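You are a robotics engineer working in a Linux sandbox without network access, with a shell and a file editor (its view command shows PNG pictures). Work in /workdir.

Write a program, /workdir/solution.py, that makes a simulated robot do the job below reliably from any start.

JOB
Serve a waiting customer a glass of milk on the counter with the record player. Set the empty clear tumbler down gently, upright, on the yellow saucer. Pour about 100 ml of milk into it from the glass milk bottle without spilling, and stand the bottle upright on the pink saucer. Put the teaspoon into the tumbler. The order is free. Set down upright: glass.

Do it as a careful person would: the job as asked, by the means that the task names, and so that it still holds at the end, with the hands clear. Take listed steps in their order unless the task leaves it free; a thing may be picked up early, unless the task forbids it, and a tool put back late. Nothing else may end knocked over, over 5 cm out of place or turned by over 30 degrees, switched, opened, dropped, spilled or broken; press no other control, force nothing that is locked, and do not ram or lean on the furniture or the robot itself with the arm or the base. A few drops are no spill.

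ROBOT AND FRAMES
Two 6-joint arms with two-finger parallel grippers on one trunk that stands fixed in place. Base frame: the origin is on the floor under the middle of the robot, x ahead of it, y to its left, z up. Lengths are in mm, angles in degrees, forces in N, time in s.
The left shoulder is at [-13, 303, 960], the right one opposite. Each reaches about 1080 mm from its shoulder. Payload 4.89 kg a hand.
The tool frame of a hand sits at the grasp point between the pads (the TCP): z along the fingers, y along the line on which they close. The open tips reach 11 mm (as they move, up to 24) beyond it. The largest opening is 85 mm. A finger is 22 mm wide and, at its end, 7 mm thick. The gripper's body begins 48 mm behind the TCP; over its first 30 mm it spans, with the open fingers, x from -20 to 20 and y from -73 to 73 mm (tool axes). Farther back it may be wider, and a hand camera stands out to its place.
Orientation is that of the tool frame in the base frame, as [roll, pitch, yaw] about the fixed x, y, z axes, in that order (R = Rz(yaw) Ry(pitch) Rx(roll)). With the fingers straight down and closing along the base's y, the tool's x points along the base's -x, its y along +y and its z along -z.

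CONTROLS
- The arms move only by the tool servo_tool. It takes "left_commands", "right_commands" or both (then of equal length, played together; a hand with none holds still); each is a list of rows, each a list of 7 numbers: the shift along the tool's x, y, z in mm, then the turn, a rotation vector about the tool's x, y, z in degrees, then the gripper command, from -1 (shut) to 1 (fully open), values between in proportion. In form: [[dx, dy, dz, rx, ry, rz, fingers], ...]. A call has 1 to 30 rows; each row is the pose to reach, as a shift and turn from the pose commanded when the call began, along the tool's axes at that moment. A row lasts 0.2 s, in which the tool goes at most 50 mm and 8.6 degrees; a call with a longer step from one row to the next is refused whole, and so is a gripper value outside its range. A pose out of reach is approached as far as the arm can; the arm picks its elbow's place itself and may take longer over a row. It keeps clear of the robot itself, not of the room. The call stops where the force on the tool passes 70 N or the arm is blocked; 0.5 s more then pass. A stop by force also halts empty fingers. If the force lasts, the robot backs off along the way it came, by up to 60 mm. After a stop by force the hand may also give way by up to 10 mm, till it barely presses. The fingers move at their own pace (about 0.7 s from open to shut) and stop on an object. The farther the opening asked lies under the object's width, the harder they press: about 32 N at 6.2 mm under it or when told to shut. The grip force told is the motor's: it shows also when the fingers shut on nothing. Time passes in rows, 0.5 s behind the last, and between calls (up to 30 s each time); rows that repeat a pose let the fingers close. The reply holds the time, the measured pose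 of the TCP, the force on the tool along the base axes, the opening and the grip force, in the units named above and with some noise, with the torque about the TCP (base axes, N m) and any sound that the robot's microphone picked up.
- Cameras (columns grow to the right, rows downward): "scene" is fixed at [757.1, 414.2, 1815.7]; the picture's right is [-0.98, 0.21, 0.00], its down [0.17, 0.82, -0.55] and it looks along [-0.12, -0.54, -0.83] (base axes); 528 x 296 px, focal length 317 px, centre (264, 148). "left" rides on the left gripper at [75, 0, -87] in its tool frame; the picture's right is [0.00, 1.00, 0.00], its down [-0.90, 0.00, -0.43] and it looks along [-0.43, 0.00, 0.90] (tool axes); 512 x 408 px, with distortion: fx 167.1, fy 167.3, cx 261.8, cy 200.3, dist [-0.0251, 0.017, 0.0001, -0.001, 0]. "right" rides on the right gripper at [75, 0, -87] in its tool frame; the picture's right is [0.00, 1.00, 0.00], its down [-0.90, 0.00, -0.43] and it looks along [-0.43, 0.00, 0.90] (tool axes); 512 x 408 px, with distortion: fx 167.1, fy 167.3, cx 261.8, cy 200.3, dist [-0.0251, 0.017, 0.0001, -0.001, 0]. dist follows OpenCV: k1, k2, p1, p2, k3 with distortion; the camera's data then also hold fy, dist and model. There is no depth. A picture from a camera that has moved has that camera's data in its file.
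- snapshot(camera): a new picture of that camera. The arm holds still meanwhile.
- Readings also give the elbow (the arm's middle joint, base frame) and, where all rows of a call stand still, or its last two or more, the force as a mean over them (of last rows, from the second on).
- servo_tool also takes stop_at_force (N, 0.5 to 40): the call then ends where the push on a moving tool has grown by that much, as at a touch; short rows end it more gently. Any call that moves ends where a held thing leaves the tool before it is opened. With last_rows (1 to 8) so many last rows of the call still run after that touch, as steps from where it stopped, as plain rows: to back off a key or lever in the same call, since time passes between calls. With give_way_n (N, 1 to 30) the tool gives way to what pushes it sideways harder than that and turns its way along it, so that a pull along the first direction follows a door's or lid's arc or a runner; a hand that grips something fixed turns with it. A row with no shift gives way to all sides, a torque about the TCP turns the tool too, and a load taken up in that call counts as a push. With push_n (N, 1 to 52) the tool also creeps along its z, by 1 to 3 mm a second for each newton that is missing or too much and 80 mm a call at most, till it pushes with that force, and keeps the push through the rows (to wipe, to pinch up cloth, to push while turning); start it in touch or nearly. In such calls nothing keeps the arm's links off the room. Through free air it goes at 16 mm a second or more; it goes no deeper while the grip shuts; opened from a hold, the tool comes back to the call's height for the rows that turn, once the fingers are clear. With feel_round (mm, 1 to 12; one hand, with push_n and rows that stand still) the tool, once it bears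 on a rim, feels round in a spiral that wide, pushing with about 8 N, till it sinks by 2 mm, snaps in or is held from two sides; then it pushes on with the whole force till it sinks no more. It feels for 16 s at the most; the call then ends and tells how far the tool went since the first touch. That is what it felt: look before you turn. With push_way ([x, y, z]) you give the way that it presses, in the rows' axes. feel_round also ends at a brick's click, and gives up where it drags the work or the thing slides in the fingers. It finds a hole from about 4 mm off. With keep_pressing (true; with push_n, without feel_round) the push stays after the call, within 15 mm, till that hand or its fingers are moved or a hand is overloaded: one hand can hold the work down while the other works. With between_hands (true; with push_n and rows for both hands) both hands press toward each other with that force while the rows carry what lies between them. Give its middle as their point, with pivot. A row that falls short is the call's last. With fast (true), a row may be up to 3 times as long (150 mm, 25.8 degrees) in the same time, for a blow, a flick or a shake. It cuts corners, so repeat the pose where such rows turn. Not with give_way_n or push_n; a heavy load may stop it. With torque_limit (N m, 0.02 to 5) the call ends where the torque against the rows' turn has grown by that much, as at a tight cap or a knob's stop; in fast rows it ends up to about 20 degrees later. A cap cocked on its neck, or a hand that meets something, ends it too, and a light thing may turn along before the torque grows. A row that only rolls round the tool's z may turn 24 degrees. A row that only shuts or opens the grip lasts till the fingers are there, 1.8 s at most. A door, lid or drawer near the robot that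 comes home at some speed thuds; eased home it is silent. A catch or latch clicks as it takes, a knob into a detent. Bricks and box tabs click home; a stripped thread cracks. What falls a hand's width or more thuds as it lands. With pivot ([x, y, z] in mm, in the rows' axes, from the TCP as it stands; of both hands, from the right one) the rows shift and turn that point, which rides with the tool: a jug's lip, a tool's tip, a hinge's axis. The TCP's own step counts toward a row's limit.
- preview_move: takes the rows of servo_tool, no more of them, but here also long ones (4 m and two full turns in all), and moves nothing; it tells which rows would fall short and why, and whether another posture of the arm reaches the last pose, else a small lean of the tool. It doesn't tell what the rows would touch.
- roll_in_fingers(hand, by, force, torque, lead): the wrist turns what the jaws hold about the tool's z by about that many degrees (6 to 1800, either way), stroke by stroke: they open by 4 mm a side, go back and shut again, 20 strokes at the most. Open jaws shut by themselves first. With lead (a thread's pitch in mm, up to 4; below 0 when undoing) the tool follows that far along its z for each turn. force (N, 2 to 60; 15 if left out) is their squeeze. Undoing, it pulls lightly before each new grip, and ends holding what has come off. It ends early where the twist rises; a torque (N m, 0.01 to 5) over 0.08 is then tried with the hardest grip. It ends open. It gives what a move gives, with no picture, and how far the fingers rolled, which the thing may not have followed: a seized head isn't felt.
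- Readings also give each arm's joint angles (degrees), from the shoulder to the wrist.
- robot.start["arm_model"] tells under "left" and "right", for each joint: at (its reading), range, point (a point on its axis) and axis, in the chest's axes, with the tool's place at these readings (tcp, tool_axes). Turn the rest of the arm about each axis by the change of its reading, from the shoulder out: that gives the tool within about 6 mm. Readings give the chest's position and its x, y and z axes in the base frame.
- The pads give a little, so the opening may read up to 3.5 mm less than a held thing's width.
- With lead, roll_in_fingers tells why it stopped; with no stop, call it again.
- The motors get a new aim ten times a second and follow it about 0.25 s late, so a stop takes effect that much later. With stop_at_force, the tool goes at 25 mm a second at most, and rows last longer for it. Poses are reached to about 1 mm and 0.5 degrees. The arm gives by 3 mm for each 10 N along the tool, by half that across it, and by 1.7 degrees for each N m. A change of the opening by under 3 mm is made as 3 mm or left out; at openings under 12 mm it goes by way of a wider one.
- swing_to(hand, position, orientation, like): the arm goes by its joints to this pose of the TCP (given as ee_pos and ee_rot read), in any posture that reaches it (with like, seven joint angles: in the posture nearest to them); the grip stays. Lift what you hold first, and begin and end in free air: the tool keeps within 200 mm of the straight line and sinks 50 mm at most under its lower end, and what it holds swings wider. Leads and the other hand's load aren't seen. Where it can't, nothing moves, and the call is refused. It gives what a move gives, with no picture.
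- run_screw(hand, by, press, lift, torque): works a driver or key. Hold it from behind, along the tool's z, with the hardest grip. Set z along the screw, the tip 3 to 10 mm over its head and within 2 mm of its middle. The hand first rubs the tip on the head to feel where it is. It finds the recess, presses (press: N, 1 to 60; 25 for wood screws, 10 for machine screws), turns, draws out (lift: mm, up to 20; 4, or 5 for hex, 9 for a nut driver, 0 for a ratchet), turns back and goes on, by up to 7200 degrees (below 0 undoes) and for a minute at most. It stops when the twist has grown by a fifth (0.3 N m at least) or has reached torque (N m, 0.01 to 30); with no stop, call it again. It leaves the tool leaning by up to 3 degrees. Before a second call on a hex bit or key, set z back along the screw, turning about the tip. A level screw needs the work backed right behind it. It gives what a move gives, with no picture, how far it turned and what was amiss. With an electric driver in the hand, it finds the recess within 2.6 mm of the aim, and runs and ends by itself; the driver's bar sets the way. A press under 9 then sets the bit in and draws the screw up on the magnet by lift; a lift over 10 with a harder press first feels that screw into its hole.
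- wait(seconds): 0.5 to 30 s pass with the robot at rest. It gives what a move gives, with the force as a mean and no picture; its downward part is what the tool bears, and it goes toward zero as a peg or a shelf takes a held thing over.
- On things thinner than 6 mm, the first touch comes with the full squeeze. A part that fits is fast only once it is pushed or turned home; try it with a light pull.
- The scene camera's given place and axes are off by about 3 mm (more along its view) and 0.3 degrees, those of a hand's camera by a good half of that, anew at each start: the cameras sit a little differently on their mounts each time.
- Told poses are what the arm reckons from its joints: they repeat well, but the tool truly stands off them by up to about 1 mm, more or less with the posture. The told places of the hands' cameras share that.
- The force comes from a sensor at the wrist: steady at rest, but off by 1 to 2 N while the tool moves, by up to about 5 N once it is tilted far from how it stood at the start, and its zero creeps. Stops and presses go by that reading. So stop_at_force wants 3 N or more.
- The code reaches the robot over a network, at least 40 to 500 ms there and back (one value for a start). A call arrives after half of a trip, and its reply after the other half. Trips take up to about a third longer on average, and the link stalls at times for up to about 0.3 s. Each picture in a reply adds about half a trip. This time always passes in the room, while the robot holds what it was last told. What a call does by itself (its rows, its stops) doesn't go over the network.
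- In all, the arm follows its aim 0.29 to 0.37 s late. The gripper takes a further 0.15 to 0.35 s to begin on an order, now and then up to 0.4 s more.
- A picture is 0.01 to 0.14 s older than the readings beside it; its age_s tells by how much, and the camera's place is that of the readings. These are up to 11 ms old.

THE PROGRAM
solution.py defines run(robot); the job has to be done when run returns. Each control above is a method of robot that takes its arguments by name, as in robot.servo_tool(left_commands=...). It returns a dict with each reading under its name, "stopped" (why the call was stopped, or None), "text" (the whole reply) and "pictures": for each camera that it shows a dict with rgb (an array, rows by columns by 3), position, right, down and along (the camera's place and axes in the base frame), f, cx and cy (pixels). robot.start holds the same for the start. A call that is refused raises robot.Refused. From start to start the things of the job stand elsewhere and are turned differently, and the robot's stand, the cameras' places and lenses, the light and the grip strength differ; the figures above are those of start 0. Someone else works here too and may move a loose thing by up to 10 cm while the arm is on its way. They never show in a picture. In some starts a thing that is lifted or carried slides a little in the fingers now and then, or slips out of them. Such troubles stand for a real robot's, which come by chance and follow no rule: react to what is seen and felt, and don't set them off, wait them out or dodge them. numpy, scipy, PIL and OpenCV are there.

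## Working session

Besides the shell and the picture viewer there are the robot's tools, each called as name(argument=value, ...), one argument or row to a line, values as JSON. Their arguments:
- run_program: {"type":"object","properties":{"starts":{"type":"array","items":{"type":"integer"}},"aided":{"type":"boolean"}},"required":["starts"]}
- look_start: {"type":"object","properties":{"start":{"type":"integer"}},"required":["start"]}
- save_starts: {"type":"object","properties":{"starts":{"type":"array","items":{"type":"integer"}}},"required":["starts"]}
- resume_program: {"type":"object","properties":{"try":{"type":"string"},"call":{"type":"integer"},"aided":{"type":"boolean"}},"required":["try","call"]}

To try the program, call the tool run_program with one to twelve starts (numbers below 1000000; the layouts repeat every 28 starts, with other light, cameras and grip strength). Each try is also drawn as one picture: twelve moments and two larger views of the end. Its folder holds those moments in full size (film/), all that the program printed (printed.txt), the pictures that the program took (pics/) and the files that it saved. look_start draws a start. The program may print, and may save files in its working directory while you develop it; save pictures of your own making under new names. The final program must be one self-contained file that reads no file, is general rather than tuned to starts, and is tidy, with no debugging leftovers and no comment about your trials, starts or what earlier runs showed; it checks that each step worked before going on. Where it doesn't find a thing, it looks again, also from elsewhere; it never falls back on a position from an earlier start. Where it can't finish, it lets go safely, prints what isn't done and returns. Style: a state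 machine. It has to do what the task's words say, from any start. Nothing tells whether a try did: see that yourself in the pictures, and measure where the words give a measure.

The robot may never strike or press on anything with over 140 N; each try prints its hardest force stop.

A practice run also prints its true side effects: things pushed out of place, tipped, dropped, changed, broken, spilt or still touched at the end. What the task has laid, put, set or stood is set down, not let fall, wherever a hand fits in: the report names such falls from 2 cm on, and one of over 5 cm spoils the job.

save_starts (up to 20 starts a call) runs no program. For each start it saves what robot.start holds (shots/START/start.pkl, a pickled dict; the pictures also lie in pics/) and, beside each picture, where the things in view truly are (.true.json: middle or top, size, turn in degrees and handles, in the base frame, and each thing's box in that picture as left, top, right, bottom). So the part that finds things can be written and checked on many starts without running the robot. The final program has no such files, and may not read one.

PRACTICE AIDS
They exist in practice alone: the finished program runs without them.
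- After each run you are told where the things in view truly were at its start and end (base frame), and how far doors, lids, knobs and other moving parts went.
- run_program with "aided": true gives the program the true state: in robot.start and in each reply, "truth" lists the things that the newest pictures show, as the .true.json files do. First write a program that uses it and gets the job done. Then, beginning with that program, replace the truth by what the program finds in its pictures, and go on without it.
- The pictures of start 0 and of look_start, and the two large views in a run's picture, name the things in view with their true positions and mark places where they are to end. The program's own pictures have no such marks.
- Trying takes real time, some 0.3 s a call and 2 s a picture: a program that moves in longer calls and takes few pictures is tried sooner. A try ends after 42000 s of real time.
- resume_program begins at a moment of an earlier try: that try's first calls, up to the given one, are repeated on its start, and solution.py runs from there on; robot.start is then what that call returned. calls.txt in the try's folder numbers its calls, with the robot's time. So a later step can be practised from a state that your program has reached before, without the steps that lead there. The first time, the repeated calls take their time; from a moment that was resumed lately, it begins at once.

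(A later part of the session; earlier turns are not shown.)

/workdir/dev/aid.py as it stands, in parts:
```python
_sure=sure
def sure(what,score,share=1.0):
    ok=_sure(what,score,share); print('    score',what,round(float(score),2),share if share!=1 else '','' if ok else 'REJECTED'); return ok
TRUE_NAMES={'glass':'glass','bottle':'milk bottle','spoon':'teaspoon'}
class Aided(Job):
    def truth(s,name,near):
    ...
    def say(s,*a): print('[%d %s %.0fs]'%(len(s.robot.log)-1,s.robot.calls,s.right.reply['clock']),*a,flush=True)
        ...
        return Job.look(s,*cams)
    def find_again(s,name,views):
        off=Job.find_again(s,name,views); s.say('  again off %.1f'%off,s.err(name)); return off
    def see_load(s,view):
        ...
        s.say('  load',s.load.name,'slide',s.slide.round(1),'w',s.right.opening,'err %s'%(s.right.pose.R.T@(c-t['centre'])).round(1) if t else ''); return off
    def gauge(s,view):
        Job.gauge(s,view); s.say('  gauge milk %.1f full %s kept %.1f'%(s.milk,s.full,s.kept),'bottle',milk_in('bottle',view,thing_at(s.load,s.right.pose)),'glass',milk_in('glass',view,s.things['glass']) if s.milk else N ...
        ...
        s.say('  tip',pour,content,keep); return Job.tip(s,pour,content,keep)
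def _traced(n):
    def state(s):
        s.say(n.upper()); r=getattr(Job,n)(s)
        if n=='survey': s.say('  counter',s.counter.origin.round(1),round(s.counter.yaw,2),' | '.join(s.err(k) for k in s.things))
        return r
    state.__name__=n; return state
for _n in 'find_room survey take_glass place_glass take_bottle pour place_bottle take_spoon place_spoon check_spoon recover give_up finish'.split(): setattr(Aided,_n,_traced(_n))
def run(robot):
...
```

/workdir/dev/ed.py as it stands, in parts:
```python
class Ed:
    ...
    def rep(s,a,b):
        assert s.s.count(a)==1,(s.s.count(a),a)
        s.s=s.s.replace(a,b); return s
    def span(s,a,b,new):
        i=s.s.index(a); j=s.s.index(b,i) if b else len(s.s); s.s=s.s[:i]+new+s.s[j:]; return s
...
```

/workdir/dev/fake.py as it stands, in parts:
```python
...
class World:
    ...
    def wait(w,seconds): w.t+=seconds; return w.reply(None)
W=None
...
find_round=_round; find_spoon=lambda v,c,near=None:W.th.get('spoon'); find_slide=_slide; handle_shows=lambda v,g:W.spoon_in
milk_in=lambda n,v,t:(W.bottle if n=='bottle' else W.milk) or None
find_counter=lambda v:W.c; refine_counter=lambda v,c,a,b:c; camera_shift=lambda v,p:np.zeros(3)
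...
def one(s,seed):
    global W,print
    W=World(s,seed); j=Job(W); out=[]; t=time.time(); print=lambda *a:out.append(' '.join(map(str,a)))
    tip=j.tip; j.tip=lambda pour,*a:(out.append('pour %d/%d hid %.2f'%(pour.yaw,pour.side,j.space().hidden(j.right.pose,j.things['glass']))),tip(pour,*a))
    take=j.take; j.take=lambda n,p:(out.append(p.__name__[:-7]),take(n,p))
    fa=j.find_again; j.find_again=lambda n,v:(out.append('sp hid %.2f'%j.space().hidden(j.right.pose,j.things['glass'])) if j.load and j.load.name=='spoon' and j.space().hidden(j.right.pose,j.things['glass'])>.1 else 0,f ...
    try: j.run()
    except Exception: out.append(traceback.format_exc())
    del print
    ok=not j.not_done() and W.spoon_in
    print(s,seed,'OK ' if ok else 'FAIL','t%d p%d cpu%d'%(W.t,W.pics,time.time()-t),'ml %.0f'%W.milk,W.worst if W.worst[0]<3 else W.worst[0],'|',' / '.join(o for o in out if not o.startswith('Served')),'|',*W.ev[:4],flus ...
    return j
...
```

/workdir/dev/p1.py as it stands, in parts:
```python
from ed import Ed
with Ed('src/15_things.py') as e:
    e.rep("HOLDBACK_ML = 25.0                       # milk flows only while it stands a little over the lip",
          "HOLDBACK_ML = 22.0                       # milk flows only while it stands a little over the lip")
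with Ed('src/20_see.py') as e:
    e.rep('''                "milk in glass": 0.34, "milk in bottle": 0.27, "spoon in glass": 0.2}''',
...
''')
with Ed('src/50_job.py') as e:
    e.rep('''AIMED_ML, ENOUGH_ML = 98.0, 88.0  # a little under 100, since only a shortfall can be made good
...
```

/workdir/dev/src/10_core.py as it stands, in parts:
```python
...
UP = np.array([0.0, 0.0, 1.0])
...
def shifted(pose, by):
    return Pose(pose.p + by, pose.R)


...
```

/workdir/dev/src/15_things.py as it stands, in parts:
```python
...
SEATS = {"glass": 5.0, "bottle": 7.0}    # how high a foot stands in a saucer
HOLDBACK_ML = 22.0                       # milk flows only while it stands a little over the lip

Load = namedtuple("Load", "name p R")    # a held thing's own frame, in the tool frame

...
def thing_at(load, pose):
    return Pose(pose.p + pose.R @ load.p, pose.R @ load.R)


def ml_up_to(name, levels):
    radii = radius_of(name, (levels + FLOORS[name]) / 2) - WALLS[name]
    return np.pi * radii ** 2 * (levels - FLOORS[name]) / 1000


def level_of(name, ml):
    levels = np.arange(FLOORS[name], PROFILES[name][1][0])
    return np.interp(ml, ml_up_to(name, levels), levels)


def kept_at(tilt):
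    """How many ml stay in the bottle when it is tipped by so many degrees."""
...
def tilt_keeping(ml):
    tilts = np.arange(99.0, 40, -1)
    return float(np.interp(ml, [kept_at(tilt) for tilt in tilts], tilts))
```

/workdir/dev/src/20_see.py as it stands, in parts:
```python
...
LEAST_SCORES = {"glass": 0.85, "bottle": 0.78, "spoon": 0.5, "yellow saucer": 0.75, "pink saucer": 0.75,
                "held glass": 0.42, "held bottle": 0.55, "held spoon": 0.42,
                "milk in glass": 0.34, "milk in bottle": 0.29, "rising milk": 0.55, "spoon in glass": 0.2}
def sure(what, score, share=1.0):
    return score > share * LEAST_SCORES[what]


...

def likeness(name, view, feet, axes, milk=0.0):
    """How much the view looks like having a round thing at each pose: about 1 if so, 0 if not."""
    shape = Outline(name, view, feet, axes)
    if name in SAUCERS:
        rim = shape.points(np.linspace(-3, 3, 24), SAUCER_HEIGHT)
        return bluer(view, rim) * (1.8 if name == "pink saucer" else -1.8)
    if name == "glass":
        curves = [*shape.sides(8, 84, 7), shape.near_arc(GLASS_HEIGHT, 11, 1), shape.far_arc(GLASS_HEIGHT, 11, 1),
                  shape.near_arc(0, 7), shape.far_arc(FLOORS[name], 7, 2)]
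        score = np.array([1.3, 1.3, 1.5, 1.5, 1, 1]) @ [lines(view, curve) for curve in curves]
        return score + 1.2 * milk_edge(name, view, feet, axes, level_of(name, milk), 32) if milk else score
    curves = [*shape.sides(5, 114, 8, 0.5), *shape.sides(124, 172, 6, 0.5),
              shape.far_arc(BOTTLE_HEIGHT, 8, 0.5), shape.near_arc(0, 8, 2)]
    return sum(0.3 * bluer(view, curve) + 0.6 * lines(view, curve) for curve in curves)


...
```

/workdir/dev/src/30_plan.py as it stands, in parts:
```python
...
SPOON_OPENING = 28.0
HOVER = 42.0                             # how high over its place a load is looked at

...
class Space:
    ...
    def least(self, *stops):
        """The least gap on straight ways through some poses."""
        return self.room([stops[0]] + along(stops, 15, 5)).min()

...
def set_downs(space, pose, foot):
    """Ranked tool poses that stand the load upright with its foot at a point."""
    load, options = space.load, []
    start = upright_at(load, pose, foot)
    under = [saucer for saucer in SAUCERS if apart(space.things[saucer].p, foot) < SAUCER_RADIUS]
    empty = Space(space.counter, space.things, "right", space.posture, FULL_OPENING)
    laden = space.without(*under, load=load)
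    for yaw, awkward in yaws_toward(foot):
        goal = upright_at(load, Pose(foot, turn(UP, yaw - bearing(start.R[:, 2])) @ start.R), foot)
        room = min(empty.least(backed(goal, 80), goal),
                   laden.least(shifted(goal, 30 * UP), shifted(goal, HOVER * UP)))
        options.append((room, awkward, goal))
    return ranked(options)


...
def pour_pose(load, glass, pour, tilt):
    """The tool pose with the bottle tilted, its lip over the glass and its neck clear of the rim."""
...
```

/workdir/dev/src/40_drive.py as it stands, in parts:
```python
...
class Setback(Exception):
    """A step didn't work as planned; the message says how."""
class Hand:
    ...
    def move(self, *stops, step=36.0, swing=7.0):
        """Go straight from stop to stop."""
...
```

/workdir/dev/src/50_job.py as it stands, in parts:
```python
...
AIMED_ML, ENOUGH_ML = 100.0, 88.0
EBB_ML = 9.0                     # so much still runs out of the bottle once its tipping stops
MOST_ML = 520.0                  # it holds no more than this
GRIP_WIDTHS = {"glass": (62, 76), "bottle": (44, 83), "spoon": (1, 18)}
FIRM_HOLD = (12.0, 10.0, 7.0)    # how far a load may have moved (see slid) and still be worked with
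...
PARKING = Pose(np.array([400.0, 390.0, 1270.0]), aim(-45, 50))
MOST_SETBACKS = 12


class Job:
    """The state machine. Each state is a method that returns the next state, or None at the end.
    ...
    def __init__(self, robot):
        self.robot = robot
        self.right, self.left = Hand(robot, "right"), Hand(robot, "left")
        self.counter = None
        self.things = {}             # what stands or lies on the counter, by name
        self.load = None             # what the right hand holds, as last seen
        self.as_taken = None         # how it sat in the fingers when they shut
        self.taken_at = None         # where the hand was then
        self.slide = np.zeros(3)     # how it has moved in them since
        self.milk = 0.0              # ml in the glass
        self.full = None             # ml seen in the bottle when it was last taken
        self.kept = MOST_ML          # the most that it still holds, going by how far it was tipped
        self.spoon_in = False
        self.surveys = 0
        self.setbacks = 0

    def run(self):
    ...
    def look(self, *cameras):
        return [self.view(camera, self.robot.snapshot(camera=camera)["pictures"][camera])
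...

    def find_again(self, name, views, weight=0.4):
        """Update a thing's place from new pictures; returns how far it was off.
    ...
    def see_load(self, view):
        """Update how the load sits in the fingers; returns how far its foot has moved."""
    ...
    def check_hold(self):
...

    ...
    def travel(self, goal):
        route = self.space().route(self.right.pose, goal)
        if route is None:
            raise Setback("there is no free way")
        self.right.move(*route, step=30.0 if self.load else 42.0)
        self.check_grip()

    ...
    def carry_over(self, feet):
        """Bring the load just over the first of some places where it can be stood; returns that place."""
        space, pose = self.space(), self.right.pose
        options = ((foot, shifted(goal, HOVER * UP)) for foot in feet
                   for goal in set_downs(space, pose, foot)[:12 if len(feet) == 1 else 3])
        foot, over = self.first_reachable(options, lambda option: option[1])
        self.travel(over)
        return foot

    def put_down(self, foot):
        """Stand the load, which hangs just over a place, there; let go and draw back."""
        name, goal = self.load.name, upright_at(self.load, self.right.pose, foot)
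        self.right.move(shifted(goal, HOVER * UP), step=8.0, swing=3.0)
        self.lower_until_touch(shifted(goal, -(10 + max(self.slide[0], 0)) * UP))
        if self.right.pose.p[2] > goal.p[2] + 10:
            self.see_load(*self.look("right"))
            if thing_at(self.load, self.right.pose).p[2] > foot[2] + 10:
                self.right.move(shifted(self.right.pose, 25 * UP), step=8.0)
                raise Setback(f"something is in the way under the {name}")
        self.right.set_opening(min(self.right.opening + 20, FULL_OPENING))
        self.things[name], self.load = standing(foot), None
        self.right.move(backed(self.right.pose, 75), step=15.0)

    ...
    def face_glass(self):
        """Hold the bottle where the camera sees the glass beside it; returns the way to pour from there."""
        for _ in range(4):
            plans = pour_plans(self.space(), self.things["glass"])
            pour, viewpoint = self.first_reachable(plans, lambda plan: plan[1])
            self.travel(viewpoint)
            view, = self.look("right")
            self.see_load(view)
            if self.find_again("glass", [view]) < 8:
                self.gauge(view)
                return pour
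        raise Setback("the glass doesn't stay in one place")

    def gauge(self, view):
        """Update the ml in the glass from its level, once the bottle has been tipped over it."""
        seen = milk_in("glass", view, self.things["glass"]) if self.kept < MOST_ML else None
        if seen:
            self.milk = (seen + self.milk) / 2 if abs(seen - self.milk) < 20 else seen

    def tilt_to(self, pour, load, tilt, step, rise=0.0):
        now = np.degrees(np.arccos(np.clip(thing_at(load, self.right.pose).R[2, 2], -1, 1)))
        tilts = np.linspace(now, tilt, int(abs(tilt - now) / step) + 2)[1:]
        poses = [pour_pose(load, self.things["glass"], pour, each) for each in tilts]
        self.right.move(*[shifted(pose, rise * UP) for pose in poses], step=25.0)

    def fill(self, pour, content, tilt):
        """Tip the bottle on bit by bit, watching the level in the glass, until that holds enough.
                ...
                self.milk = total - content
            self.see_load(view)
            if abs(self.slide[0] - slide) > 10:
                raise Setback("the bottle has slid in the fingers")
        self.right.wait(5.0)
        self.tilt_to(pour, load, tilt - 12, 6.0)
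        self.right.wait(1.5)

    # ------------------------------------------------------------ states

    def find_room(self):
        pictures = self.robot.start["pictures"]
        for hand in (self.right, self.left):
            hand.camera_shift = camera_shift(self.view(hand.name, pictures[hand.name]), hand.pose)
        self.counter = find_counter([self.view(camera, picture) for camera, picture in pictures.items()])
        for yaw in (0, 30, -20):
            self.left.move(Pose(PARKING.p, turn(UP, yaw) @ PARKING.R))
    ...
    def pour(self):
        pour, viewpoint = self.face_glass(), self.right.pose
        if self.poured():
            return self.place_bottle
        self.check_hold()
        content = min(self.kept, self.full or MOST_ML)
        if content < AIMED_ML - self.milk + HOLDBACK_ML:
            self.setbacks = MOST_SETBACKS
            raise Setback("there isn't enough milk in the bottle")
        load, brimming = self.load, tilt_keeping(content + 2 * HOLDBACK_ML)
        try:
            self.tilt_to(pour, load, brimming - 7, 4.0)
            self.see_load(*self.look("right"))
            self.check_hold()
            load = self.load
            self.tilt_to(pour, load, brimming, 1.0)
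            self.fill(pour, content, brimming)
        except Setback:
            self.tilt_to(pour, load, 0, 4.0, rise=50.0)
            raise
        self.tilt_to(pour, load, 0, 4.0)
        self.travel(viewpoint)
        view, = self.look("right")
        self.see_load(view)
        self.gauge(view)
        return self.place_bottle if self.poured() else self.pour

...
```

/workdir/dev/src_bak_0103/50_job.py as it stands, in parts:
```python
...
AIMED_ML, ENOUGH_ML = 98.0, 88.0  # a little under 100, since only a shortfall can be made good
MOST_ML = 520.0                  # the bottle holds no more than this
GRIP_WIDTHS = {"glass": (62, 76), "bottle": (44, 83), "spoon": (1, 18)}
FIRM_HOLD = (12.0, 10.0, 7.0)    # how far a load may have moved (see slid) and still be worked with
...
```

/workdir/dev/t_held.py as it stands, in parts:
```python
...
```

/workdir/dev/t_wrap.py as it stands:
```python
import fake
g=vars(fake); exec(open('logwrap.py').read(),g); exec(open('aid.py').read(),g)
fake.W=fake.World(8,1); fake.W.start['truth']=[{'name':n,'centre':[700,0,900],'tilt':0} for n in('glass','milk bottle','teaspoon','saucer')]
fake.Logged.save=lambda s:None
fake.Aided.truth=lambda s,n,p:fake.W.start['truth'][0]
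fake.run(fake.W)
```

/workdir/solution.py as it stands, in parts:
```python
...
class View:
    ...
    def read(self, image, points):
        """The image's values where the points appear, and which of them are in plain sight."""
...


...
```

```bash
cd /workdir/dev; export OMP_NUM_THREADS=1 OPENBLAS_NUM_THREADS=1; cat > p2.py <<'E'
from ed import Ed
with Ed('src/50_job.py') as e:
    e.rep('''        if content < AIMED_ML - self.milk + HOLDBACK_ML:
            self.setbacks = MOST_SETBACKS
            raise Setback("there isn't enough milk in the bottle")
        load, brimming = self.load, tilt_keeping(content + 2 * HOLDBACK_ML)
        try:
            self.tilt_to(pour, load, brimming - 7, 4.0)
            self.see_load(*self.look("right"))
            self.check_hold()
            load = self.load
            self.tilt_to(pour, load, brimming, 1.0)
            self.fill(pour, content, brimming)
        except Setback:
            self.tilt_to(pour, load, 0, 4.0, rise=50.0)
            raise
        self.tilt_to(pour, load, 0, 4.0)
''','''        self.tippings += 1
        if self.tippings > MOST_TIPPINGS or content < AIMED_ML - self.milk + HOLDBACK_ML:
            self.setbacks = MOST_SETBACKS
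            raise Setback("the bottle doesn't give enough milk")
        self.tip(pour, content)
''')
    e.span('''    def tilt_to(''','''    # ------------------------------------------------------------ states''','''    def tip(self, pour, content):
        """Tip the bottle, which holds so many ml, over the glass until that has enough; right it again."""
        hand, glass, load = self.right, self.things["glass"], self.load

        def tilt_to(tilt, step, rise=0.0):
            now = np.degrees(np.arccos(np.clip(thing_at(load, hand.pose).R[2, 2], -1, 1)))
            tilts = np.linspace(now, tilt, int(abs(tilt - now) / step) + 2)[1:]
            hand.move(*[shifted(pour_pose(load, glass, pour, each), rise * UP) for each in tilts], step=25.0)

        gauge = Gauge(self.milk + content, known=bool(self.full or self.milk))
        tilt = tilt_keeping(content + 2 * HOLDBACK_ML)
        try:
            tilt_to(tilt - 7, 4.0)
            self.see_load(*self.look("right"))
            self.check_hold()
            load, slide = self.load, self.slide[0]
            tilt_to(tilt, 1.0)
            while (last := tilt_keeping(gauge.total - AIMED_ML)) > tilt + 0.05:
                tilt = min(tilt + 0.6, last)
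                self.kept = content = min(content, kept_at(tilt))
                tilt_to(tilt, 0.3)
                view, = self.look("right")
                gauge.update(view, glass, content)
                if gauge.known:
                    self.milk = max(gauge.total - content, 0.0)
                self.see_load(view)
                if abs(self.slide[0] - slide) > 10:
                    raise Setback("the bottle has slid in the fingers")
            hand.wait(5.0)
            tilt_to(tilt - 12, 6.0)
            hand.wait(1.5)
        except Setback:
            tilt_to(0, 4.0, rise=50.0)
            raise
        tilt_to(0, 4.0)

''')
    e.rep('''EBB_ML = 9.0                     # so much still runs out of the bottle once its tipping stops
MOST_ML = 520.0                  # it holds no more than this
''','''MOST_ML = 520.0                  # the bottle holds no more than this
''')
    e.rep("MOST_SETBACKS = 12\n","MOST_SETBACKS, MOST_TIPPINGS = 12, 7\n")
    e.rep('''        self.surveys = 0
        self.setbacks = 0
''','''        self.surveys = self.tippings = self.setbacks = 0
''')
    e.rep("self.gauge(view)\n                return pour","self.see_level(view)\n                return pour")
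    e.rep("    def gauge(self, view):","    def see_level(self, view):")
    e.rep("        self.gauge(view)\n        return self.place_bottle if","        self.see_level(view)\n        return self.place_bottle if")
with Ed('src/15_things.py') as e:
    e.rep('''over the lip
''','''over the lip
EBB_ML = 9.0                             # so much still runs out once the tipping stops
''')
with Ed('src/20_see.py') as e:
    e.rep('''def likeness(name, view, feet, axes, milk=0.0):''','''class Gauge:
    """Tells the ml in the glass and the bottle together, from the level that rises during a pour.

    That total stays the same, so each picture adds to the evidence of the earlier ones.
    """

    def __init__(self, total, known):
        self.total, self.known = total, known
        self.totals = np.arange(0, total + 70)
        self.evidence = np.zeros(len(self.totals))

    def update(self, view, glass, in_bottle):
        amounts = self.totals - in_bottle - EBB_ML
        edges = milk_edge("glass", view, glass.p, UP, level_of("glass", amounts))
        self.evidence = 0.75 * self.evidence + edges * (amounts > 20) * (amounts < 200)
        if sure("rising milk", self.evidence.max()):
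            self.total, self.known = float(self.totals[self.evidence.argmax()]), True


def likeness(name, view, feet, axes, milk=0.0):''')
with Ed('fake.py') as e:
    e.rep("milk_in=lambda n,v,t:(W.bottle if n=='bottle' else W.milk) or None","""milk_in=lambda n,v,t:((W.bottle+W.rng.normal()*15)*(W.rng.random()<.8) if n=='bottle' else W.milk*(W.milk>15)) or None
milk_edge=lambda n,v,f,a,lv:.3*np.exp(-((ml_up_to('glass',lv)-W.milk+EBB_ML)/8)**2)""")
    e.rep("j.find_again=lambda n,v:","j.find_again=lambda n,v,**k:"); e.rep("fa(n,v))[1]","fa(n,v,**k))[1]")
with Ed('aid.py') as e:
    e.rep('''    def find_again(s,name,views):
        off=Job.find_again(s,name,views)''','''    def find_again(s,name,views,**k):
        off=Job.find_again(s,name,views,**k)''')
    e.span("    def gauge(s,view):","def _traced","""    def see_level(s,view):
        b=s.milk; Job.see_level(s,view); s.say('  level milk %.1f -> %.1f full %s kept %.1f'%(b,s.milk,s.full,s.kept))
    def tip(s,pour,content):
        s.say('  tip',pour,content); return Job.tip(s,pour,content)
_upd=Gauge.update
def _update(g,v,glass,b):
    _upd(g,v,glass,b); print('      gauge reckoned %.0f total %.0f best %.0f %.2f'%(g.total-b,g.total,g.totals[g.evidence.argmax()],g.evidence.max()))
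Gauge.update=_update
""")
    e.rep("recover give_up finish","recover let_go finish")
    e.rep("    ok=_sure(what,score,share); print(","    ok=_sure(what,score,share)\n    if what=='rising milk': return ok\n    print(")
E
python p2.py; python t_wrap.py | tail -40; (python fake.py "[1]" "range(0,14)" > f1.txt &  python fake.py "[1]" "range(14,28)" > f2.txt; wait); cut -c1-330 f1.txt f2.txt
```

```text
      gauge reckoned 0 total 325 best 354 0.00
[66 45 98s]   load bottle slide [1.7 1.  0.1] w 79.0 err [-167.8  176.1   90.7]
      gauge reckoned 1 total 325 best 354 0.00
[68 46 99s]   load bottle slide [1.3 0.6 1.2] w 79.0 err [-169.   174.5   90.6]
      gauge reckoned 13 total 325 best 341 0.00
[70 47 100s]   load bottle slide [0.5 0.9 0.5] w 79.0 err [-170.   172.9   91. ]
      gauge reckoned 24 total 325 best 330 0.04
[72 48 102s]   load bottle slide [ 0.6  0.8 -0.3] w 79.0 err [-171.7  171.2   91.3]
      gauge reckoned 36 total 325 best 318 0.30
[74 49 103s]   load bottle slide [-0.8  2.   0.1] w 79.0 err [-171.7  169.6   92.5]
      gauge reckoned 47 total 325 best 318 0.52
[76 50 104s]   load bottle slide [0.4 1.7 0.5] w 79.0 err [-174.5  167.9   92.7]
      gauge reckoned 52 total 318 best 318 0.69
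[78 51 106s]   load bottle slide [1.1 1.4 2. ] w 79.0 err [-176.7  166.2   92.8]
      gauge reckoned 63 total 318 best 318 0.82
[80 52 107s]   load bottle slide [ 0.8  1.8 -0.6] w 79.0 err [-178.1  164.5   93.4]
      gauge reckoned 74 total 318 best 318 0.91
[82 53 108s]   load bottle slide [ 1.   1.1 -0.5] w 79.0 err [-179.9  163.    93. ]
      gauge reckoned 85 total 318 best 318 0.98
[84 54 110s]   load bottle slide [-0.6  0.9  0.8] w 79.0 err [-179.7  161.5   92.8]
      gauge reckoned 97 total 318 best 318 1.04
[86 55 111s]   load bottle slide [-1.3  1.2  0.1] w 79.0 err [-180.5  159.9   93.3]
      gauge reckoned 100 total 318 best 318 1.08
[88 56 112s]   load bottle slide [-0.   1.9  0.2] w 79.0 err [-182.   159.5   94.3]
[94 61 127s]   load bottle slide [1.1 0.8 1.2] w 79.0 err [110.5 288.5 -93.6]
[94 61 127s]   level milk 100.0 -> 100.2 full 324.6791260213839 kept 218.0
[94 61 127s] PLACE_BOTTLE
[96 62 131s]   load bottle slide [-1.  -0.1 -0. ] w 79.0 err [ 143.  -144.8    9.5]
[96 62 131s]   again off 1.8 pink saucer [652. 142. 900.] err [-48.4 142.4]
[102 67 142s]   again off 1.6 pink saucer [652. 142. 900.] err [-47.8 142.4]
[102 67 142s]   again off 1.3 bottle [652. 143. 907.] err [-48.2 142.9]
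[102 67 142s] TAKE_SPOON
[109 73 156s]   again off 0.0 spoon [ 637. -246.  906.] err [ -63. -246.]
[115 78 164s]   load spoon slide [ 0.1 -0.4 -0.3] w 9.0 err [-132.8 -221.1  -34.1]
[116 79 168s] PLACE_SPOON
[118 80 171s]   load spoon slide [ 1.2  0.7 -1.6] w 9.0 err [-118.9 -206.1  -40.7]
[118 80 171s]   again off 1.0 glass [ 786. -114.  905.] err [  86.5 -114.5]
[122 84 183s] CHECK_SPOON
[123 84 183s] FINISH
Served, with 100 ml of milk.
0 1 OK  t225 p55 cpu5 ml 100 21.3 | glass / body / pour 23/1 hid 0.00 / pour: the bottle has slid in the fingers / body / pour 23/1 hid 0.00 / spoon | moved glass [-99.8  -1.2] slide bottle [18.7  0.  -1.8] in ['tip', 'tilt_to', 'move']
1 1 OK  t171 p45 cpu2 ml 101 24.2 | glass / body / pour 16/1 hid 0.04 / spoon | moved glass [-46.2  59.8]
2 1 OK  t219 p59 cpu3 ml 99 4.3 | glass / body / take_bottle: there is no room to grasp the bottle / neck / body / pour 17/1 hid 0.00 / spoon | moved bottle [ 77.7 -43.4] slide bottle [28.4  0.  -3.3] in ['carry_over', 'travel', 'move']
3 1 OK  t265 p93 cpu3 ml 100 26.0 | glass / body / pour 19/1 hid 0.04 / pour 19/1 hid 0.00 / pour 19/1 hid 0.04 / spoon | moved pink saucer [23.2 84.2]
4 1 OK  t257 p85 cpu3 ml 100 22.5 | glass / body / pour 13/1 hid 0.04 / pour 13/1 hid 0.04 / pour 13/1 hid 0.04 / spoon |
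5 1 OK  t167 p45 cpu3 ml 100 (np.float64(2.9), "['carry_over', 'travel', 'move']") | glass / body / pour 10/-1 hid 0.00 / spoon | slide bottle [19.5  0.   3.3] in ['tip', 'tilt_to', 'move'] slide bottle [30.9  0.  -0.5] in ['carry_over', 'travel', 'move']
6 1 OK  t213 p55 cpu3 ml 100 21.6 | glass / body / take_bottle: there is no room to grasp the bottle / neck / body / pour 24/1 hid 0.00 / spoon | moved bottle [ 47.6 -51.4]
7 1 OK  t167 p44 cpu2 ml 100 16.9 | glass / body / pour 14/1 hid 0.04 / spoon | moved spoon [ 30.4 -76.3]
8 1 OK  t187 p52 cpu3 ml 100 5.6 | glass / neck / body / pour 12/1 hid 0.04 / spoon |
9 1 OK  t158 p42 cpu3 ml 100 25.6 | glass / body / pour 12/-1 hid 0.00 / spoon |
10 1 OK  t259 p86 cpu3 ml 100 22.8 | glass / body / pour 19/1 hid 0.00 / pour 19/1 hid 0.00 / pour 19/1 hid 0.00 / spoon | moved bottle [ 37.1 -65.6]
11 1 OK  t164 p45 cpu3 ml 100 24.4 | glass / body / pour 26/1 hid 0.00 / spoon | moved pink saucer [ 26.4 -57. ]
12 1 OK  t158 p43 cpu1 ml 100 15.6 | glass / body / pour 11/1 hid 0.00 / spoon |
13 1 OK  t162 p47 cpu2 ml 99 24.8 | glass / body / pour 16/1 hid 0.00 / spoon | moved pink saucer [-66.4 -13.7]
14 1 OK  t163 p44 cpu4 ml 99 10.9 | glass / body / pour 22/1 hid 0.00 / spoon | moved glass [81.1 45.7]
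15 1 OK  t158 p42 cpu2 ml 100 23.5 | glass / body / pour 25/1 hid 0.00 / spoon |
16 1 OK  t161 p43 cpu2 ml 100 22.0 | glass / body / pour 12/1 hid 0.04 / spoon |
17 1 OK  t161 p42 cpu2 ml 100 13.3 | glass / body / pour 17/1 hid 0.04 / spoon | moved glass [-38.4  77.6]
18 1 OK  t161 p39 cpu2 ml 100 23.4 | glass / body / pour 15/1 hid 0.00 / spoon |
19 1 OK  t160 p41 cpu2 ml 100 24.3 | glass / body / pour 19/1 hid 0.00 / spoon |
20 1 OK  t160 p44 cpu2 ml 100 14.9 | glass / body / pour -12/-1 hid 0.00 / spoon | moved yellow saucer [-59.1 -60.1]
21 1 OK  t261 p88 cpu3 ml 99 23.5 | glass / body / pour 9/1 hid 0.04 / pour 9/1 hid 0.08 / pour 9/1 hid 0.08 / spoon | moved glass [-1.9 88.7]
22 1 OK  t158 p44 cpu2 ml 100 24.1 | glass / body / pour 5/-1 hid 0.00 / spoon | moved yellow saucer [-56.5  48.7]
23 1 OK  t262 p63 cpu4 ml 99 (np.float64(1.3), "['face_glass', 'travel', 'move']") | glass / body / pour: the bottle has slid in the fingers / body / pour: the bottle has slid in the fingers / body / pour 25/1 hid 0.00 / spoon | moved spoon [ -3.2 -84.3] slide bottle [21.9  0.  -2.2] in ['face_glass', 'travel', 'move'] slide bot
24 1 OK  t161 p43 cpu2 ml 100 23.1 | glass / body / pour 19/1 hid 0.00 / spoon |
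25 1 OK  t318 p97 cpu4 ml 100 15.0 | glass / body / pour 21/1 hid 0.04 / pour 21/1 hid 0.00 / pour 21/1 hid 0.00 / pour: the bottle has slid in the fingers / body / pour 21/1 hid 0.00 / spoon | moved bottle [60.1 -9.1] slide bottle [8.7 0.  4. ] in ['tip', 'tilt_to', 'move'] slide bottle [9.  0.  1.2] in ['tip', 'tilt_to', 'move
26 1 OK  t216 p54 cpu3 ml 100 9.7 | glass / body / pour 15/1 hid 0.04 / pour: the bottle has slid in the fingers / body / pour 15/1 hid 0.04 / spoon | slide bottle [ 7.8  0.  -2.6] in ['face_glass', 'travel', 'move'] slide bottle [17.4  0.  -0.4] in ['tip', 'tilt_to', 'move']
27 1 OK  t164 p46 cpu2 ml 100 22.7 | glass / body / pour 16/1 hid 0.00 / spoon | moved yellow saucer [-20.7 -96.1]
```

```bash
cd /workdir/dev; export OMP_NUM_THREADS=1 OPENBLAS_NUM_THREADS=1; python t_held.py 007_0 007_1 007_2 008_14 008_22 008_2 008_3 010_5 010_6 010_7 010_9 010_18 010_22 010_10 2>&1 | grep -v bottle | cut -c1-120
```

```text
007_0    27 put_on   glass  m [ 0.  -0.1 -0.1] err [ 0.6  0.  -0.1] tilt 0.1/0 s 0.82  0.5s 
007_0   161 take_spo spoon  m [-2.2 -0.1  1.7] err [-1.9 -0.2  1. ] tilt 91.7/3 s 0.53  0.3s 
007_0   166 place_sp spoon  m [-1.8 -0.1  1.5] err [-0.5  0.1  1.2] tilt 21.1/69 s 0.49  0.3s 
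007_0 171 place_spoon spoon NONE 0.2465905348917311
007_1    31 put_on   glass  m [27.2 -1.5  0.3] err [-0.7  2.4  3.6] tilt 0.2/2 s 0.54  0.4s 
007_2    27 put_on   glass  m [-0.1  0.1 -0.2] err [ 0.  -0.6  0.1] tilt 0.1/0 s 1.01  0.4s 
008_14   26 grasp_an glass  m [13.8  1.2 -1.3] err [ 0.5  0.3 -0.6] tilt 1.3/1 s 0.61  0.4s 
008_14   29 put_on   glass  m [14.  1. -1.] err [0.7 0.1 0. ] tilt 1.0/0 s 0.75  0.4s 
008_14  150 grasp_an spoon  m [-0.8  0.  -1.1] err [-1.   0.6  1.7] tilt 88.9/0 s 0.65  0.3s 
008_14  154 place_sp spoon  m [-2.3 -0.2  0.6] err [-2.2 -0.2  0.7] tilt 20.7/70 s 0.65  0.3s 
008_14 158 place_spoon spoon NONE 0.3227918635583028
008_22   26 grasp_an glass  m [ 0.5 -0.2  0. ] err [ 0.6  0.  -0. ] tilt 0.1/0 s 0.80  0.4s 
008_22   29 put_on   glass  m [ 1.  -1.   0.5] err [-1.1 -0.1  3.6] tilt 0.3/3 s 0.70  0.4s 
008_22   34 put_on   glass  m [ 0.9 -1.   0.5] err [-1.4 -0.3  3.8] tilt 0.7/4 s 0.68  0.4s 
008_2    26 grasp_an glass  m [-0.6  0.1  0.3] err [-0.1 -0.6 -0.7] tilt 0.5/1 s 0.86  0.4s 
008_2    29 put_on   glass  m [-0.3 -0.2  0.1] err [ 0.  -1.  -0.2] tilt 0.4/0 s 0.91  0.4s 
008_2   163 grasp_an spoon  m [-1.7  0.1 -0.3] err [-1.2  0.3  1.1] tilt 89.7/0 s 0.64  0.3s 
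008_2   167 place_sp spoon  m [-3.7 -0.2  1.4] err [-1.8 -0.4 -0.3] tilt 21.5/69 s 0.61  0.3s 
008_2 172 place_spoon spoon NONE 0.212409981882413
008_3    26 grasp_an glass  m [-0.2 -0.2 -0.3] err [ 0.5 -0.2 -0.3] tilt 0.3/0 s 0.93  0.4s 
008_3    29 put_on   glass  m [-0.4 -0.2 -0.1] err [ 0.1 -0.2 -0.3] tilt 0.1/0 s 0.82  0.4s 
008_3   158 grasp_an spoon  m [-0.5 -0.2  0.7] err [-0.5  0.5 -0.3] tilt 90.7/0 s 0.70  0.3s 
008_3   162 place_sp spoon  m [-1.8 -0.4  0.9] err [-2.4  0.1 -0.3] tilt 21.3/70 s 0.61  0.3s 
008_3 166 place_spoon spoon NONE 0.2333279914560897
010_5    27 take     glass  m [ 0.8 -0.1  0.1] err [ 0.2 -0.3  0.9] tilt 0.2/0 s 0.72  0.4s 
010_5    30 put_on   glass  m [1.2 0.2 0.1] err [-0.3  0.1  0.4] tilt 0.3/0 s 0.90  0.4s 
010_5 144 take spoon NONE 0.29358648998949755
010_6    27 take     glass  m [-7.3 -0.9  0.2] err [-0.7 -0.7  0.3] tilt 0.2/0 s 0.81  0.4s 
010_6    30 put_on   glass  m [-7.2 -1.2  0.3] err [ 0.4  0.2 -0.1] tilt 0.4/0 s 0.65  0.4s 
010_6    98 take     spoon  m [-3.4 -0.1  3.1] err [-1.2 -0.8 -1.7] tilt 93.1/0 s 0.53  0.3s 
010_6   102 place_sp spoon  m [-3.7 -0.1  1.1] err [-2.1 -0.3  1.2] tilt 21.3/68 s 0.54  0.3s 
010_7    31 take     glass  m [-1.3 -0.1 -0.1] err [-1.6  0.2 -0.5] tilt 0.1/1 s 0.87  0.4s 
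010_7    34 put_on   glass  m [-1.3 -0.6  0. ] err [-0.4  1.1 -1.4] tilt 0.3/0 s 0.84  0.4s 
010_7   102 take     spoon  m [ 4.6  0.2 -0.9] err [-0.2  0.9  2. ] tilt 89.0/0 s 0.51  0.3s 
010_7   106 place_sp spoon  m [1.3 0.  2.2] err [-3.6  0.7 -0.4] tilt 22.3/70 s 0.63  0.3s 
010_9    27 take     glass  m [ 0.8  1.2 -0.7] err [ 2.1  0.4 -0.5] tilt 0.7/0 s 0.74  0.4s 
010_9    30 put_on   glass  m [-0.2  1.  -0.2] err [ 1.3  0.4 -1.1] tilt 0.7/1 s 0.86  0.4s 
010_9    98 take     spoon  m [-3.5 -0.2  1.9] err [-2.7  0.5 -1. ] tilt 91.9/0 s 0.54  0.3s 
010_9   102 place_sp spoon  m [-3.3 -0.2  0.4] err [-1.   0.6 -0.5] tilt 20.3/70 s 0.70  0.3s 
010_18   27 take     glass  m [-0.1 -0.1 -0.2] err [ 0.6 -0.  -0.6] tilt 0.2/0 s 0.96  0.5s 
010_18   30 put_on   glass  m [ 0.1  0.8 -0.3] err [ 0.4 -0.5  0.3] tilt 0.1/0 s 0.90  0.4s 
010_18  128 take     spoon  m [-5.   0.1 -0.6] err [-2.3  0.5  1.5] tilt 89.5/14 s 0.64  0.3s 
010_18 132 place_spoon spoon NONE 0.41176470944689725
010_22   27 take     glass  m [ 1.1 -0.6 -0.3] err [ 0.  -0.8  1.6] tilt 0.3/0 s 0.72  0.4s 
010_22   30 put_on   glass  m [ 0.9 -0.6  0.2] err [-0.6 -0.7  1.4] tilt 0.5/0 s 0.91  0.4s 
010_22  168 take     spoon  m [-7.5 -0.1  0.6] err [-0.8 -0.6  0.4] tilt 90.6/10 s 0.68  0.3s 
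010_22  172 place_sp spoon  m [-8.2 -0.1  0. ] err [-2.8 -1.2  0.7] tilt 20.1/71 s 0.54  0.3s 
010_10   31 take     glass  m [-0.7 -0.2 -0.3] err [ 0.3 -0.3 -1. ] tilt 0.3/0 s 0.78  0.5s 
010_10   34 put_on   glass  m [-0.3  0.2 -0.5] err [ 0.6 -0.5 -0.4] tilt 0.2/0 s 0.79  0.4s 
010_10  102 take     spoon  m [-1.1  0.   0.9] err [-0.6  0.2  0.6] tilt 90.9/1 s 0.62  0.3s 
010_10  106 place_sp spoon  m [-2.9 -0.1  2.9] err [-1.8 -0.8 -0. ] tilt 23.5/67 s 0.56  0.3s 
```

```bash
cd /workdir/dev; export OMP_NUM_THREADS=1 OPENBLAS_NUM_THREADS=1; cat > p3.py <<'E'
from ed import Ed
with Ed('src/20_see.py') as e:
    e.rep('"held spoon": 0.42','"held spoon": 0.36')
with Ed('src/30_plan.py') as e:
    e.rep("HOVER = 42.0                             # how high over its place a load is looked at",'HOVER = {"glass": 30.0, "bottle": 42.0}  # how high over its place a load is looked at')
    e.rep("laden.least(shifted(goal, 30 * UP), shifted(goal, HOVER * UP)))","laden.least(shifted(goal, HOVER[load.name] * UP)))")
with Ed('src/50_job.py') as e:
    e.rep("step=30.0 if self.load else 42.0","step=20.0 if self.load else 42.0")
    e.rep("options = ((foot, shifted(goal, HOVER * UP)) for foot","options = ((foot, shifted(goal, HOVER[self.load.name] * UP)) for foot")
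    e.rep("self.right.move(shifted(goal, HOVER * UP), step=8.0","self.right.move(shifted(goal, HOVER[name] * UP), step=8.0")
E
python p3.py; grep -n HOVER src/*.py; python t_wrap.py | tail -3; cat src/*.py logwrap.py aid.py > ../solution.py; python -c "import ast;ast.parse(open('/workdir/solution.py').read())"; df -h /workdir | tail -1
```

```text
src/30_plan.py:9:HOVER = {"glass": 30.0, "bottle": 42.0}  # how high over its place a load is looked at
src/30_plan.py:198:                   laden.least(shifted(goal, HOVER[load.name] * UP)))
src/50_job.py:228:        options = ((foot, shifted(goal, HOVER[self.load.name] * UP)) for foot in feet
src/50_job.py:237:        self.right.move(shifted(goal, HOVER[name] * UP), step=8.0, swing=3.0)
[123 85 189s] CHECK_SPOON
[124 85 189s] FINISH
Served, with 100 ml of milk.
/dev/vda        252G  2.7G   79G   4% /
```

run_program(
  starts=[13,15,16,17,19,20,21,23,24,25,26,27],
  aided=true,
)

```text
start 13: the program ran to its end; ended at 209 s after 115 calls; force stops 0; side effects: none; picture: runs/012_start13/film.png
truly, at the start (base frame, mm): glass middle [683.0, -265.0, 945.0], turned 101.0 degrees; saucer middle [733.0, -80.0, 907.0], turned -105.0 degrees; milk bottle middle [932.0, -245.0, 987.0], turned 119.0 degrees; saucer middle [699.0, 176.0, 907.0], turned 5.0 degrees; teaspoon middle [581.0, -117.0, 907.0], turned -84.0 degrees; record player power switch middle [723.0, -365.0, 975.0], turned to -0.0 degrees (shut 0.0, open 50.0)
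truly, at the end (base frame, mm): glass middle [735.0, -81.0, 950.0], turned 113.0 degrees; saucer middle [733.0, -80.0, 907.0], turned -105.0 degrees; milk bottle middle [699.0, 176.0, 994.0], turned 150.0 degrees; saucer middle [699.0, 176.0, 907.0], turned 5.0 degrees; teaspoon middle [748.0, -78.0, 972.0], turned -166.0 degrees; wine tap middle [885.0, 70.0, 1242.0], turned to 0.0 degrees (shut 0.0, open 55.0)
truly, parts that move: record player power switch turns from 0 (shut) to 50 (open) degrees: -0 at the start, -0 to -0 on the way, -0 at the end; record platter turns from 0 (shut) to 360 (open) degrees: -0 at the start, -0 to -0 on the way, -0 at the end; record speed dial turns from 0 (shut) to 90 (open) degrees: 0 at the start, 0 to 0 on the way, 0 at the end; wine tap turns from 0 (shut) to 55 (open) degrees: 0 at the start, 0 to 0 on the way, 0 at the end; ribbon print button slides from 0 (shut) to 3 (open) mm: -0 at the start, -0 to -0 on the way, -0 at the end; wrapping fifth column first drawer slides from 0 (shut) to 408 (open) mm: 0 at the start, 0 to 0 on the way, 0 at the end; ribbon printer power switch turns from 0 (shut) to 50 (open) degrees: -0 at the start, -0 to -0 on the way, -0 at the end; tag pad button slides from 0 (shut) to 3 (open) mm: -0 at the start, -0 to -0 on the way, -0 at the end
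e reckoned 47 total 302 best 295 0.32
    score held bottle 1.69  
[84 63 105s]   load bottle slide [0.3 0.9 0.1] w 79.7 err [ 0.5 -0.8 -0.4]
      gauge reckoned 58 total 302 best 295 0.43
    score held bottle 1.73  
[87 65 108s]   load bottle slide [-0.2  0.1  0. ] w 79.7 err [ 0.6 -1.  -1.4]
      gauge reckoned 69 total 302 best 295 0.48
    score held bottle 1.65  
[90 67 110s]   load bottle slide [0.8 1.1 0.8] w 79.7 err [ 0.7 -0.9  0.4]
      gauge reckoned 74 total 295 best 295 0.62
    score held bottle 1.62  
[93 69 112s]   load bottle slide [ 0.4 -0.5  0.4] w 79.7 err [ 0.8 -1.1 -1.2]
      gauge reckoned 87 total 297 best 297 0.65
    score held bottle 1.75  
[96 71 114s]   load bottle slide [0.8 1.2 0.8] w 79.7 err [ 0.6 -0.6 -0.1]
      gauge reckoned 101 total 300 best 300 0.81
    score held bottle 1.7  
[99 73 116s]   load bottle slide [-0.1  0.9  0.3] w 79.7 err [ 0.9 -0.8 -0.3]
    score held bottle 1.85  
[106 79 133s]   load bottle slide [0.1 1.4 0.1] w 79.7 err [-0.  -1.  -0.2]
    score milk in glass 0.47  
[106 79 133s]   level milk 100.8 -> 103.6 full 301.5192636668017 kept 199.2
[106 79 133s] PLACE_BOTTLE
    score held bottle 1.36  
[111 83 141s]   load bottle slide [0.3 0.9 0.1] w 79.7 err [-0.6 -0.9 -0.2]
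    score pink saucer 0.91 0.62 
[111 83 141s]   again off 5.3 pink saucer [701. 178. 900.] err [1.9 2.2]
  INHAND 115 151.8 bottle [-2.3  1.4  2.5] 1.9 85.2 ['set_opening', 'put_down', 'put_on', 'place_bottle', 'state']
    score pink saucer 1.11 0.62 
[120 91 154s]   again off 1.4 pink saucer [701. 178. 900.] err [1.6 1.7]
    score bottle 1.49 0.62 
[120 91 154s]   again off 1.3 bottle [701. 178. 907.] err [2.2 1.7]
[120 91 154s] TAKE_SPOON
    score spoon 1.13  
[128 98 172s]   again off 2.7 spoon [ 580. -116.  906.] err [-1.3  0.8]
  INHAND 133 181.9 spoon [46.3 -0.6 17.3] 0 8.9 ['take', 'take_spoon', 'state']
    score held spoon 0.51  
[135 104 182s]   load spoon slide [-0.5  0.1 -0.1] w 8.9 err [-1.8  0.6  1. ]
[136 105 187s] PLACE_SPOON
    score held spoon 0.6  
[139 107 190s]   load spoon slide [-1.8 -0.2  0.6] w 8.9 err [-1.2  1.5 -0.1]
    score glass 1.19 0.62 
[139 107 190s]   again off 2.8 glass [735. -80. 905.] err [-0.4  1.1]
  INHAND 141 200.0 spoon [43.3 -1.5 12.9] 0 8.9 ['feel_toward', 'place_spoon', 'state']
  INHAND 142 201.5 spoon [44.6 -2.4 18.8] 0 30.5 ['set_opening', 'place_spoon', 'state']
[143 111 204s] CHECK_SPOON
    score spoon in glass 0.39  
[145 112 204s] FINISH
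Served, with 104 ml of milk.

start 15: the program ran to its end; ended at 230 s after 115 calls; force stops 0; side effects: none; picture: runs/012_start15/film.png
truly, at the start (base frame, mm): glass middle [829.0, -266.0, 945.0], turned 166.0 degrees; saucer middle [633.0, -13.0, 907.0], turned 174.0 degrees; milk bottle middle [810.0, -119.0, 987.0], turned -15.0 degrees; saucer middle [637.0, 152.0, 907.0], turned -39.0 degrees; teaspoon middle [686.0, -226.0, 907.0], turned -104.0 degrees; record player power switch middle [723.0, -365.0, 975.0], turned to -0.0 degrees (shut 0.0, open 50.0); silk scarf middle [578.0, -764.0, 1204.0], its own corners [[504.0, -786.0, 1122.0], [644.0, -785.0, 1120.0], [652.0, -747.0, 1057.0], [512.0, -748.0, 1055.0]], 15% lying open
truly, at the end (base frame, mm): glass middle [633.0, -15.0, 950.0], turned -171.0 degrees; saucer middle [633.0, -13.0, 907.0], turned 174.0 degrees; milk bottle middle [637.0, 152.0, 994.0], turned 8.0 degrees; saucer middle [637.0, 152.0, 907.0], turned -39.0 degrees; teaspoon middle [645.0, -9.0, 972.0], turned -155.0 degrees; wine tap middle [885.0, 70.0, 1242.0], turned to 0.0 degrees (shut 0.0, open 55.0)
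truly, parts that move: record player power switch turns from 0 (shut) to 50 (open) degrees: -0 at the start, -0 to -0 on the way, -0 at the end; record platter turns from 0 (shut) to 360 (open) degrees: -0 at the start, -0 to -0 on the way, -0 at the end; record speed dial turns from 0 (shut) to 90 (open) degrees: 0 at the start, 0 to 0 on the way, 0 at the end; wine tap turns from 0 (shut) to 55 (open) degrees: 0 at the start, 0 to 0 on the way, 0 at the end; ribbon print button slides from 0 (shut) to 3 (open) mm: -0 at the start, -0 to -0 on the way, -0 at the end; wrapping fifth column first drawer slides from 0 (shut) to 408 (open) mm: 0 at the start, 0 to 0 on the way, 0 at the end; ribbon printer power switch turns from 0 (shut) to 50 (open) degrees: -0 at the start, -0 to -0 on the way, -0 at the end; tag pad button slides from 0 (shut) to 3 (open) mm: -0 at the start, -0 to -0 on the way, -0 at the end
e 1.05  
[81 61 114s]   load bottle slide [ 1.6 -0.1  0.9] w 77.6 err [-1.3  0.5  0.6]
      gauge reckoned 45 total 245 best 246 0.46
    score held bottle 1.08  
[84 63 117s]   load bottle slide [ 0.6 -1.6 -0.1] w 77.6 err [-0.3 -0.4 -1.8]
      gauge reckoned 56 total 245 best 247 0.51
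    score held bottle 1.02  
[87 65 119s]   load bottle slide [ 0.3 -1.5 -0.1] w 77.6 err [ 0.2 -0.4 -1.1]
      gauge reckoned 66 total 245 best 247 0.52
    score held bottle 1.1  
[90 67 122s]   load bottle slide [ 0.3 -0.8 -0.2] w 77.6 err [ 0.2 -0.6 -0.3]
      gauge reckoned 78 total 246 best 246 0.64
    score held bottle 1.07  
[93 69 124s]   load bottle slide [ 1.1 -0.1  0.4] w 77.6 err [-1.  -0.4  0.1]
      gauge reckoned 88 total 246 best 246 0.75
    score held bottle 1.13  
[96 71 127s]   load bottle slide [1.  0.  0.5] w 77.6 err [-0.7 -0.3  0.2]
      gauge reckoned 101 total 249 best 249 0.86
    score held bottle 1.01  
[99 73 129s]   load bottle slide [ 4.3 -0.9  0.7] w 77.6 err [-4.2 -0.3  0.1]
    score held bottle 1.07  
[106 79 147s]   load bottle slide [ 0.3 -0.9  0.6] w 77.6 err [-0.6 -0.5 -0.6]
    score milk in glass 0.5  
[106 79 147s]   level milk 101.1 -> 101.5 full 245.1914891356409 kept 147.9
[106 79 147s] PLACE_BOTTLE
    score held bottle 1.06  
[111 83 156s]   load bottle slide [-0.5 -0.9 -0.5] w 77.6 err [ 0.6  0.  -0.7]
    score pink saucer 0.93 0.62 
[111 83 156s]   again off 4.0 pink saucer [636. 151. 900.] err [-1.3 -1.2]
    score pink saucer 1.48 0.62 
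[120 91 170s]   again off 0.1 pink saucer [636. 151. 900.] err [-1.3 -1.2]
    score bottle 1.15 0.62 
[120 91 170s]   again off 2.8 bottle [637. 151. 907.] err [-0.2 -1.3]
[120 91 170s] TAKE_SPOON
    score spoon 1.38  
[128 98 190s]   again off 3.1 spoon [ 687. -227.  906.] err [ 0.8 -0.5]
  INHAND 133 201.5 spoon [43.6  0.6 16.8] 0 9.2 ['take', 'take_spoon', 'state']
    score held spoon 0.54  
[135 104 202s]   load spoon slide [-1.1  0.2 -0.1] w 9.2 err [-0.9 -0.6  1.8]
[136 105 206s] PLACE_SPOON
    score held spoon 0.51  
[139 107 210s]   load spoon slide [-3.  -0.1  0.3] w 9.2 err [-2.  -0.1  0.4]
    score glass 1.12 0.62 
[139 107 210s]   again off 1.7 glass [632. -15. 905.] err [-0.7 -0.2]
  INHAND 141 220.4 spoon [43.1  0.2 13.2] 0 8.8 ['feel_toward', 'place_spoon', 'state']
  INHAND 142 221.9 spoon [48.9  0.6 22.5] 0 29.5 ['set_opening', 'place_spoon', 'state']
[143 111 224s] CHECK_SPOON
    score spoon in glass 0.54  
[145 112 224s] FINISH
Served, with 101 ml of milk.

start 16: the program ran to its end; ended at 844 s after 414 calls; force stops 0; side effects: none; picture: runs/012_start16/film.png
truly, at the start (base frame, mm): glass middle [938.0, -303.0, 945.0], turned -85.0 degrees; saucer middle [718.0, -148.0, 907.0], turned -91.0 degrees; milk bottle middle [1049.0, -312.0, 987.0], turned -168.0 degrees; saucer middle [637.0, 83.0, 907.0], turned 127.0 degrees; teaspoon middle [596.0, -246.0, 907.0], turned 111.0 degrees; record player power switch middle [723.0, -415.0, 975.0], turned to -0.0 degrees (shut 0.0, open 50.0)
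truly, at the end (base frame, mm): glass middle [719.0, -150.0, 950.0], turned -70.0 degrees; saucer middle [718.0, -148.0, 907.0], turned -91.0 degrees; milk bottle middle [637.0, 83.0, 994.0], turned -130.0 degrees; saucer middle [637.0, 83.0, 907.0], turned 127.0 degrees; teaspoon middle [610.0, -346.0, 909.0], turned 154.0 degrees; record player power switch middle [723.0, -415.0, 975.0], turned to -0.0 degrees (shut 0.0, open 50.0); record platter middle [880.0, -560.0, 970.0], turned to -0.0 degrees (shut 0.0, open 360.0); record player middle [875.0, -600.0, 942.0], turned -90.0 degrees; record speed dial middle [688.0, -710.0, 936.0], turned to 0.0 degrees (shut 0.0, open 90.0)
truly, parts that move: record player power switch turns from 0 (shut) to 50 (open) degrees: -0 at the start, -0 to -0 on the way, -0 at the end; record platter turns from 0 (shut) to 360 (open) degrees: -0 at the start, -0 to -0 on the way, -0 at the end; record speed dial turns from 0 (shut) to 90 (open) degrees: 0 at the start, 0 to 0 on the way, 0 at the end; wine tap turns from 0 (shut) to 55 (open) degrees: 0 at the start, 0 to 0 on the way, 0 at the end; ribbon print button slides from 0 (shut) to 3 (open) mm: -0 at the start, -0 to -0 on the way, -0 at the end; wrapping fifth column first drawer slides from 0 (shut) to 408 (open) mm: 0 at the start, 0 to 0 on the way, 0 at the end; ribbon printer power switch turns from 0 (shut) to 50 (open) degrees: -0 at the start, -0 to -0 on the way, -0 at the end; tag pad button slides from 0 (shut) to 3 (open) mm: -0 at the start, -0 to -0 on the way, -0 at the end
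] err [ 1.5 -3.8]
[437 342 691s] TAKE_SPOON
    score spoon 1.1  
[443 347 709s]   again off 1.4 spoon [ 615. -348.  906.] err [ 2.5 -2.8]
  INHAND 448 720.9 spoon [44.4  0.6 34.7] 0 9.2 ['take', 'take_spoon', 'state']
    score held spoon 0.27  REJECTED
[450 353 721s]   load spoon slide [45.  0.  0.] w 9.2 err [ 44.4  -1.4 -16.6]
take_spoon: the spoon has slid in the fingers
[450 353 721s] RECOVER
  INHAND 451 724.1 spoon [47.6  0.4 19.5] 0 9.2 ['feel_toward', 'put_back', 'recover', 'state']
  MOVED 452 725.9 spoon [ 612. -346.  906.] [ 611. -344.  909.] 175 [653.2, -370.0, 925.4] ['set_opening', 'withdraw', 'recover', 'state']
[455 358 733s] SURVEY
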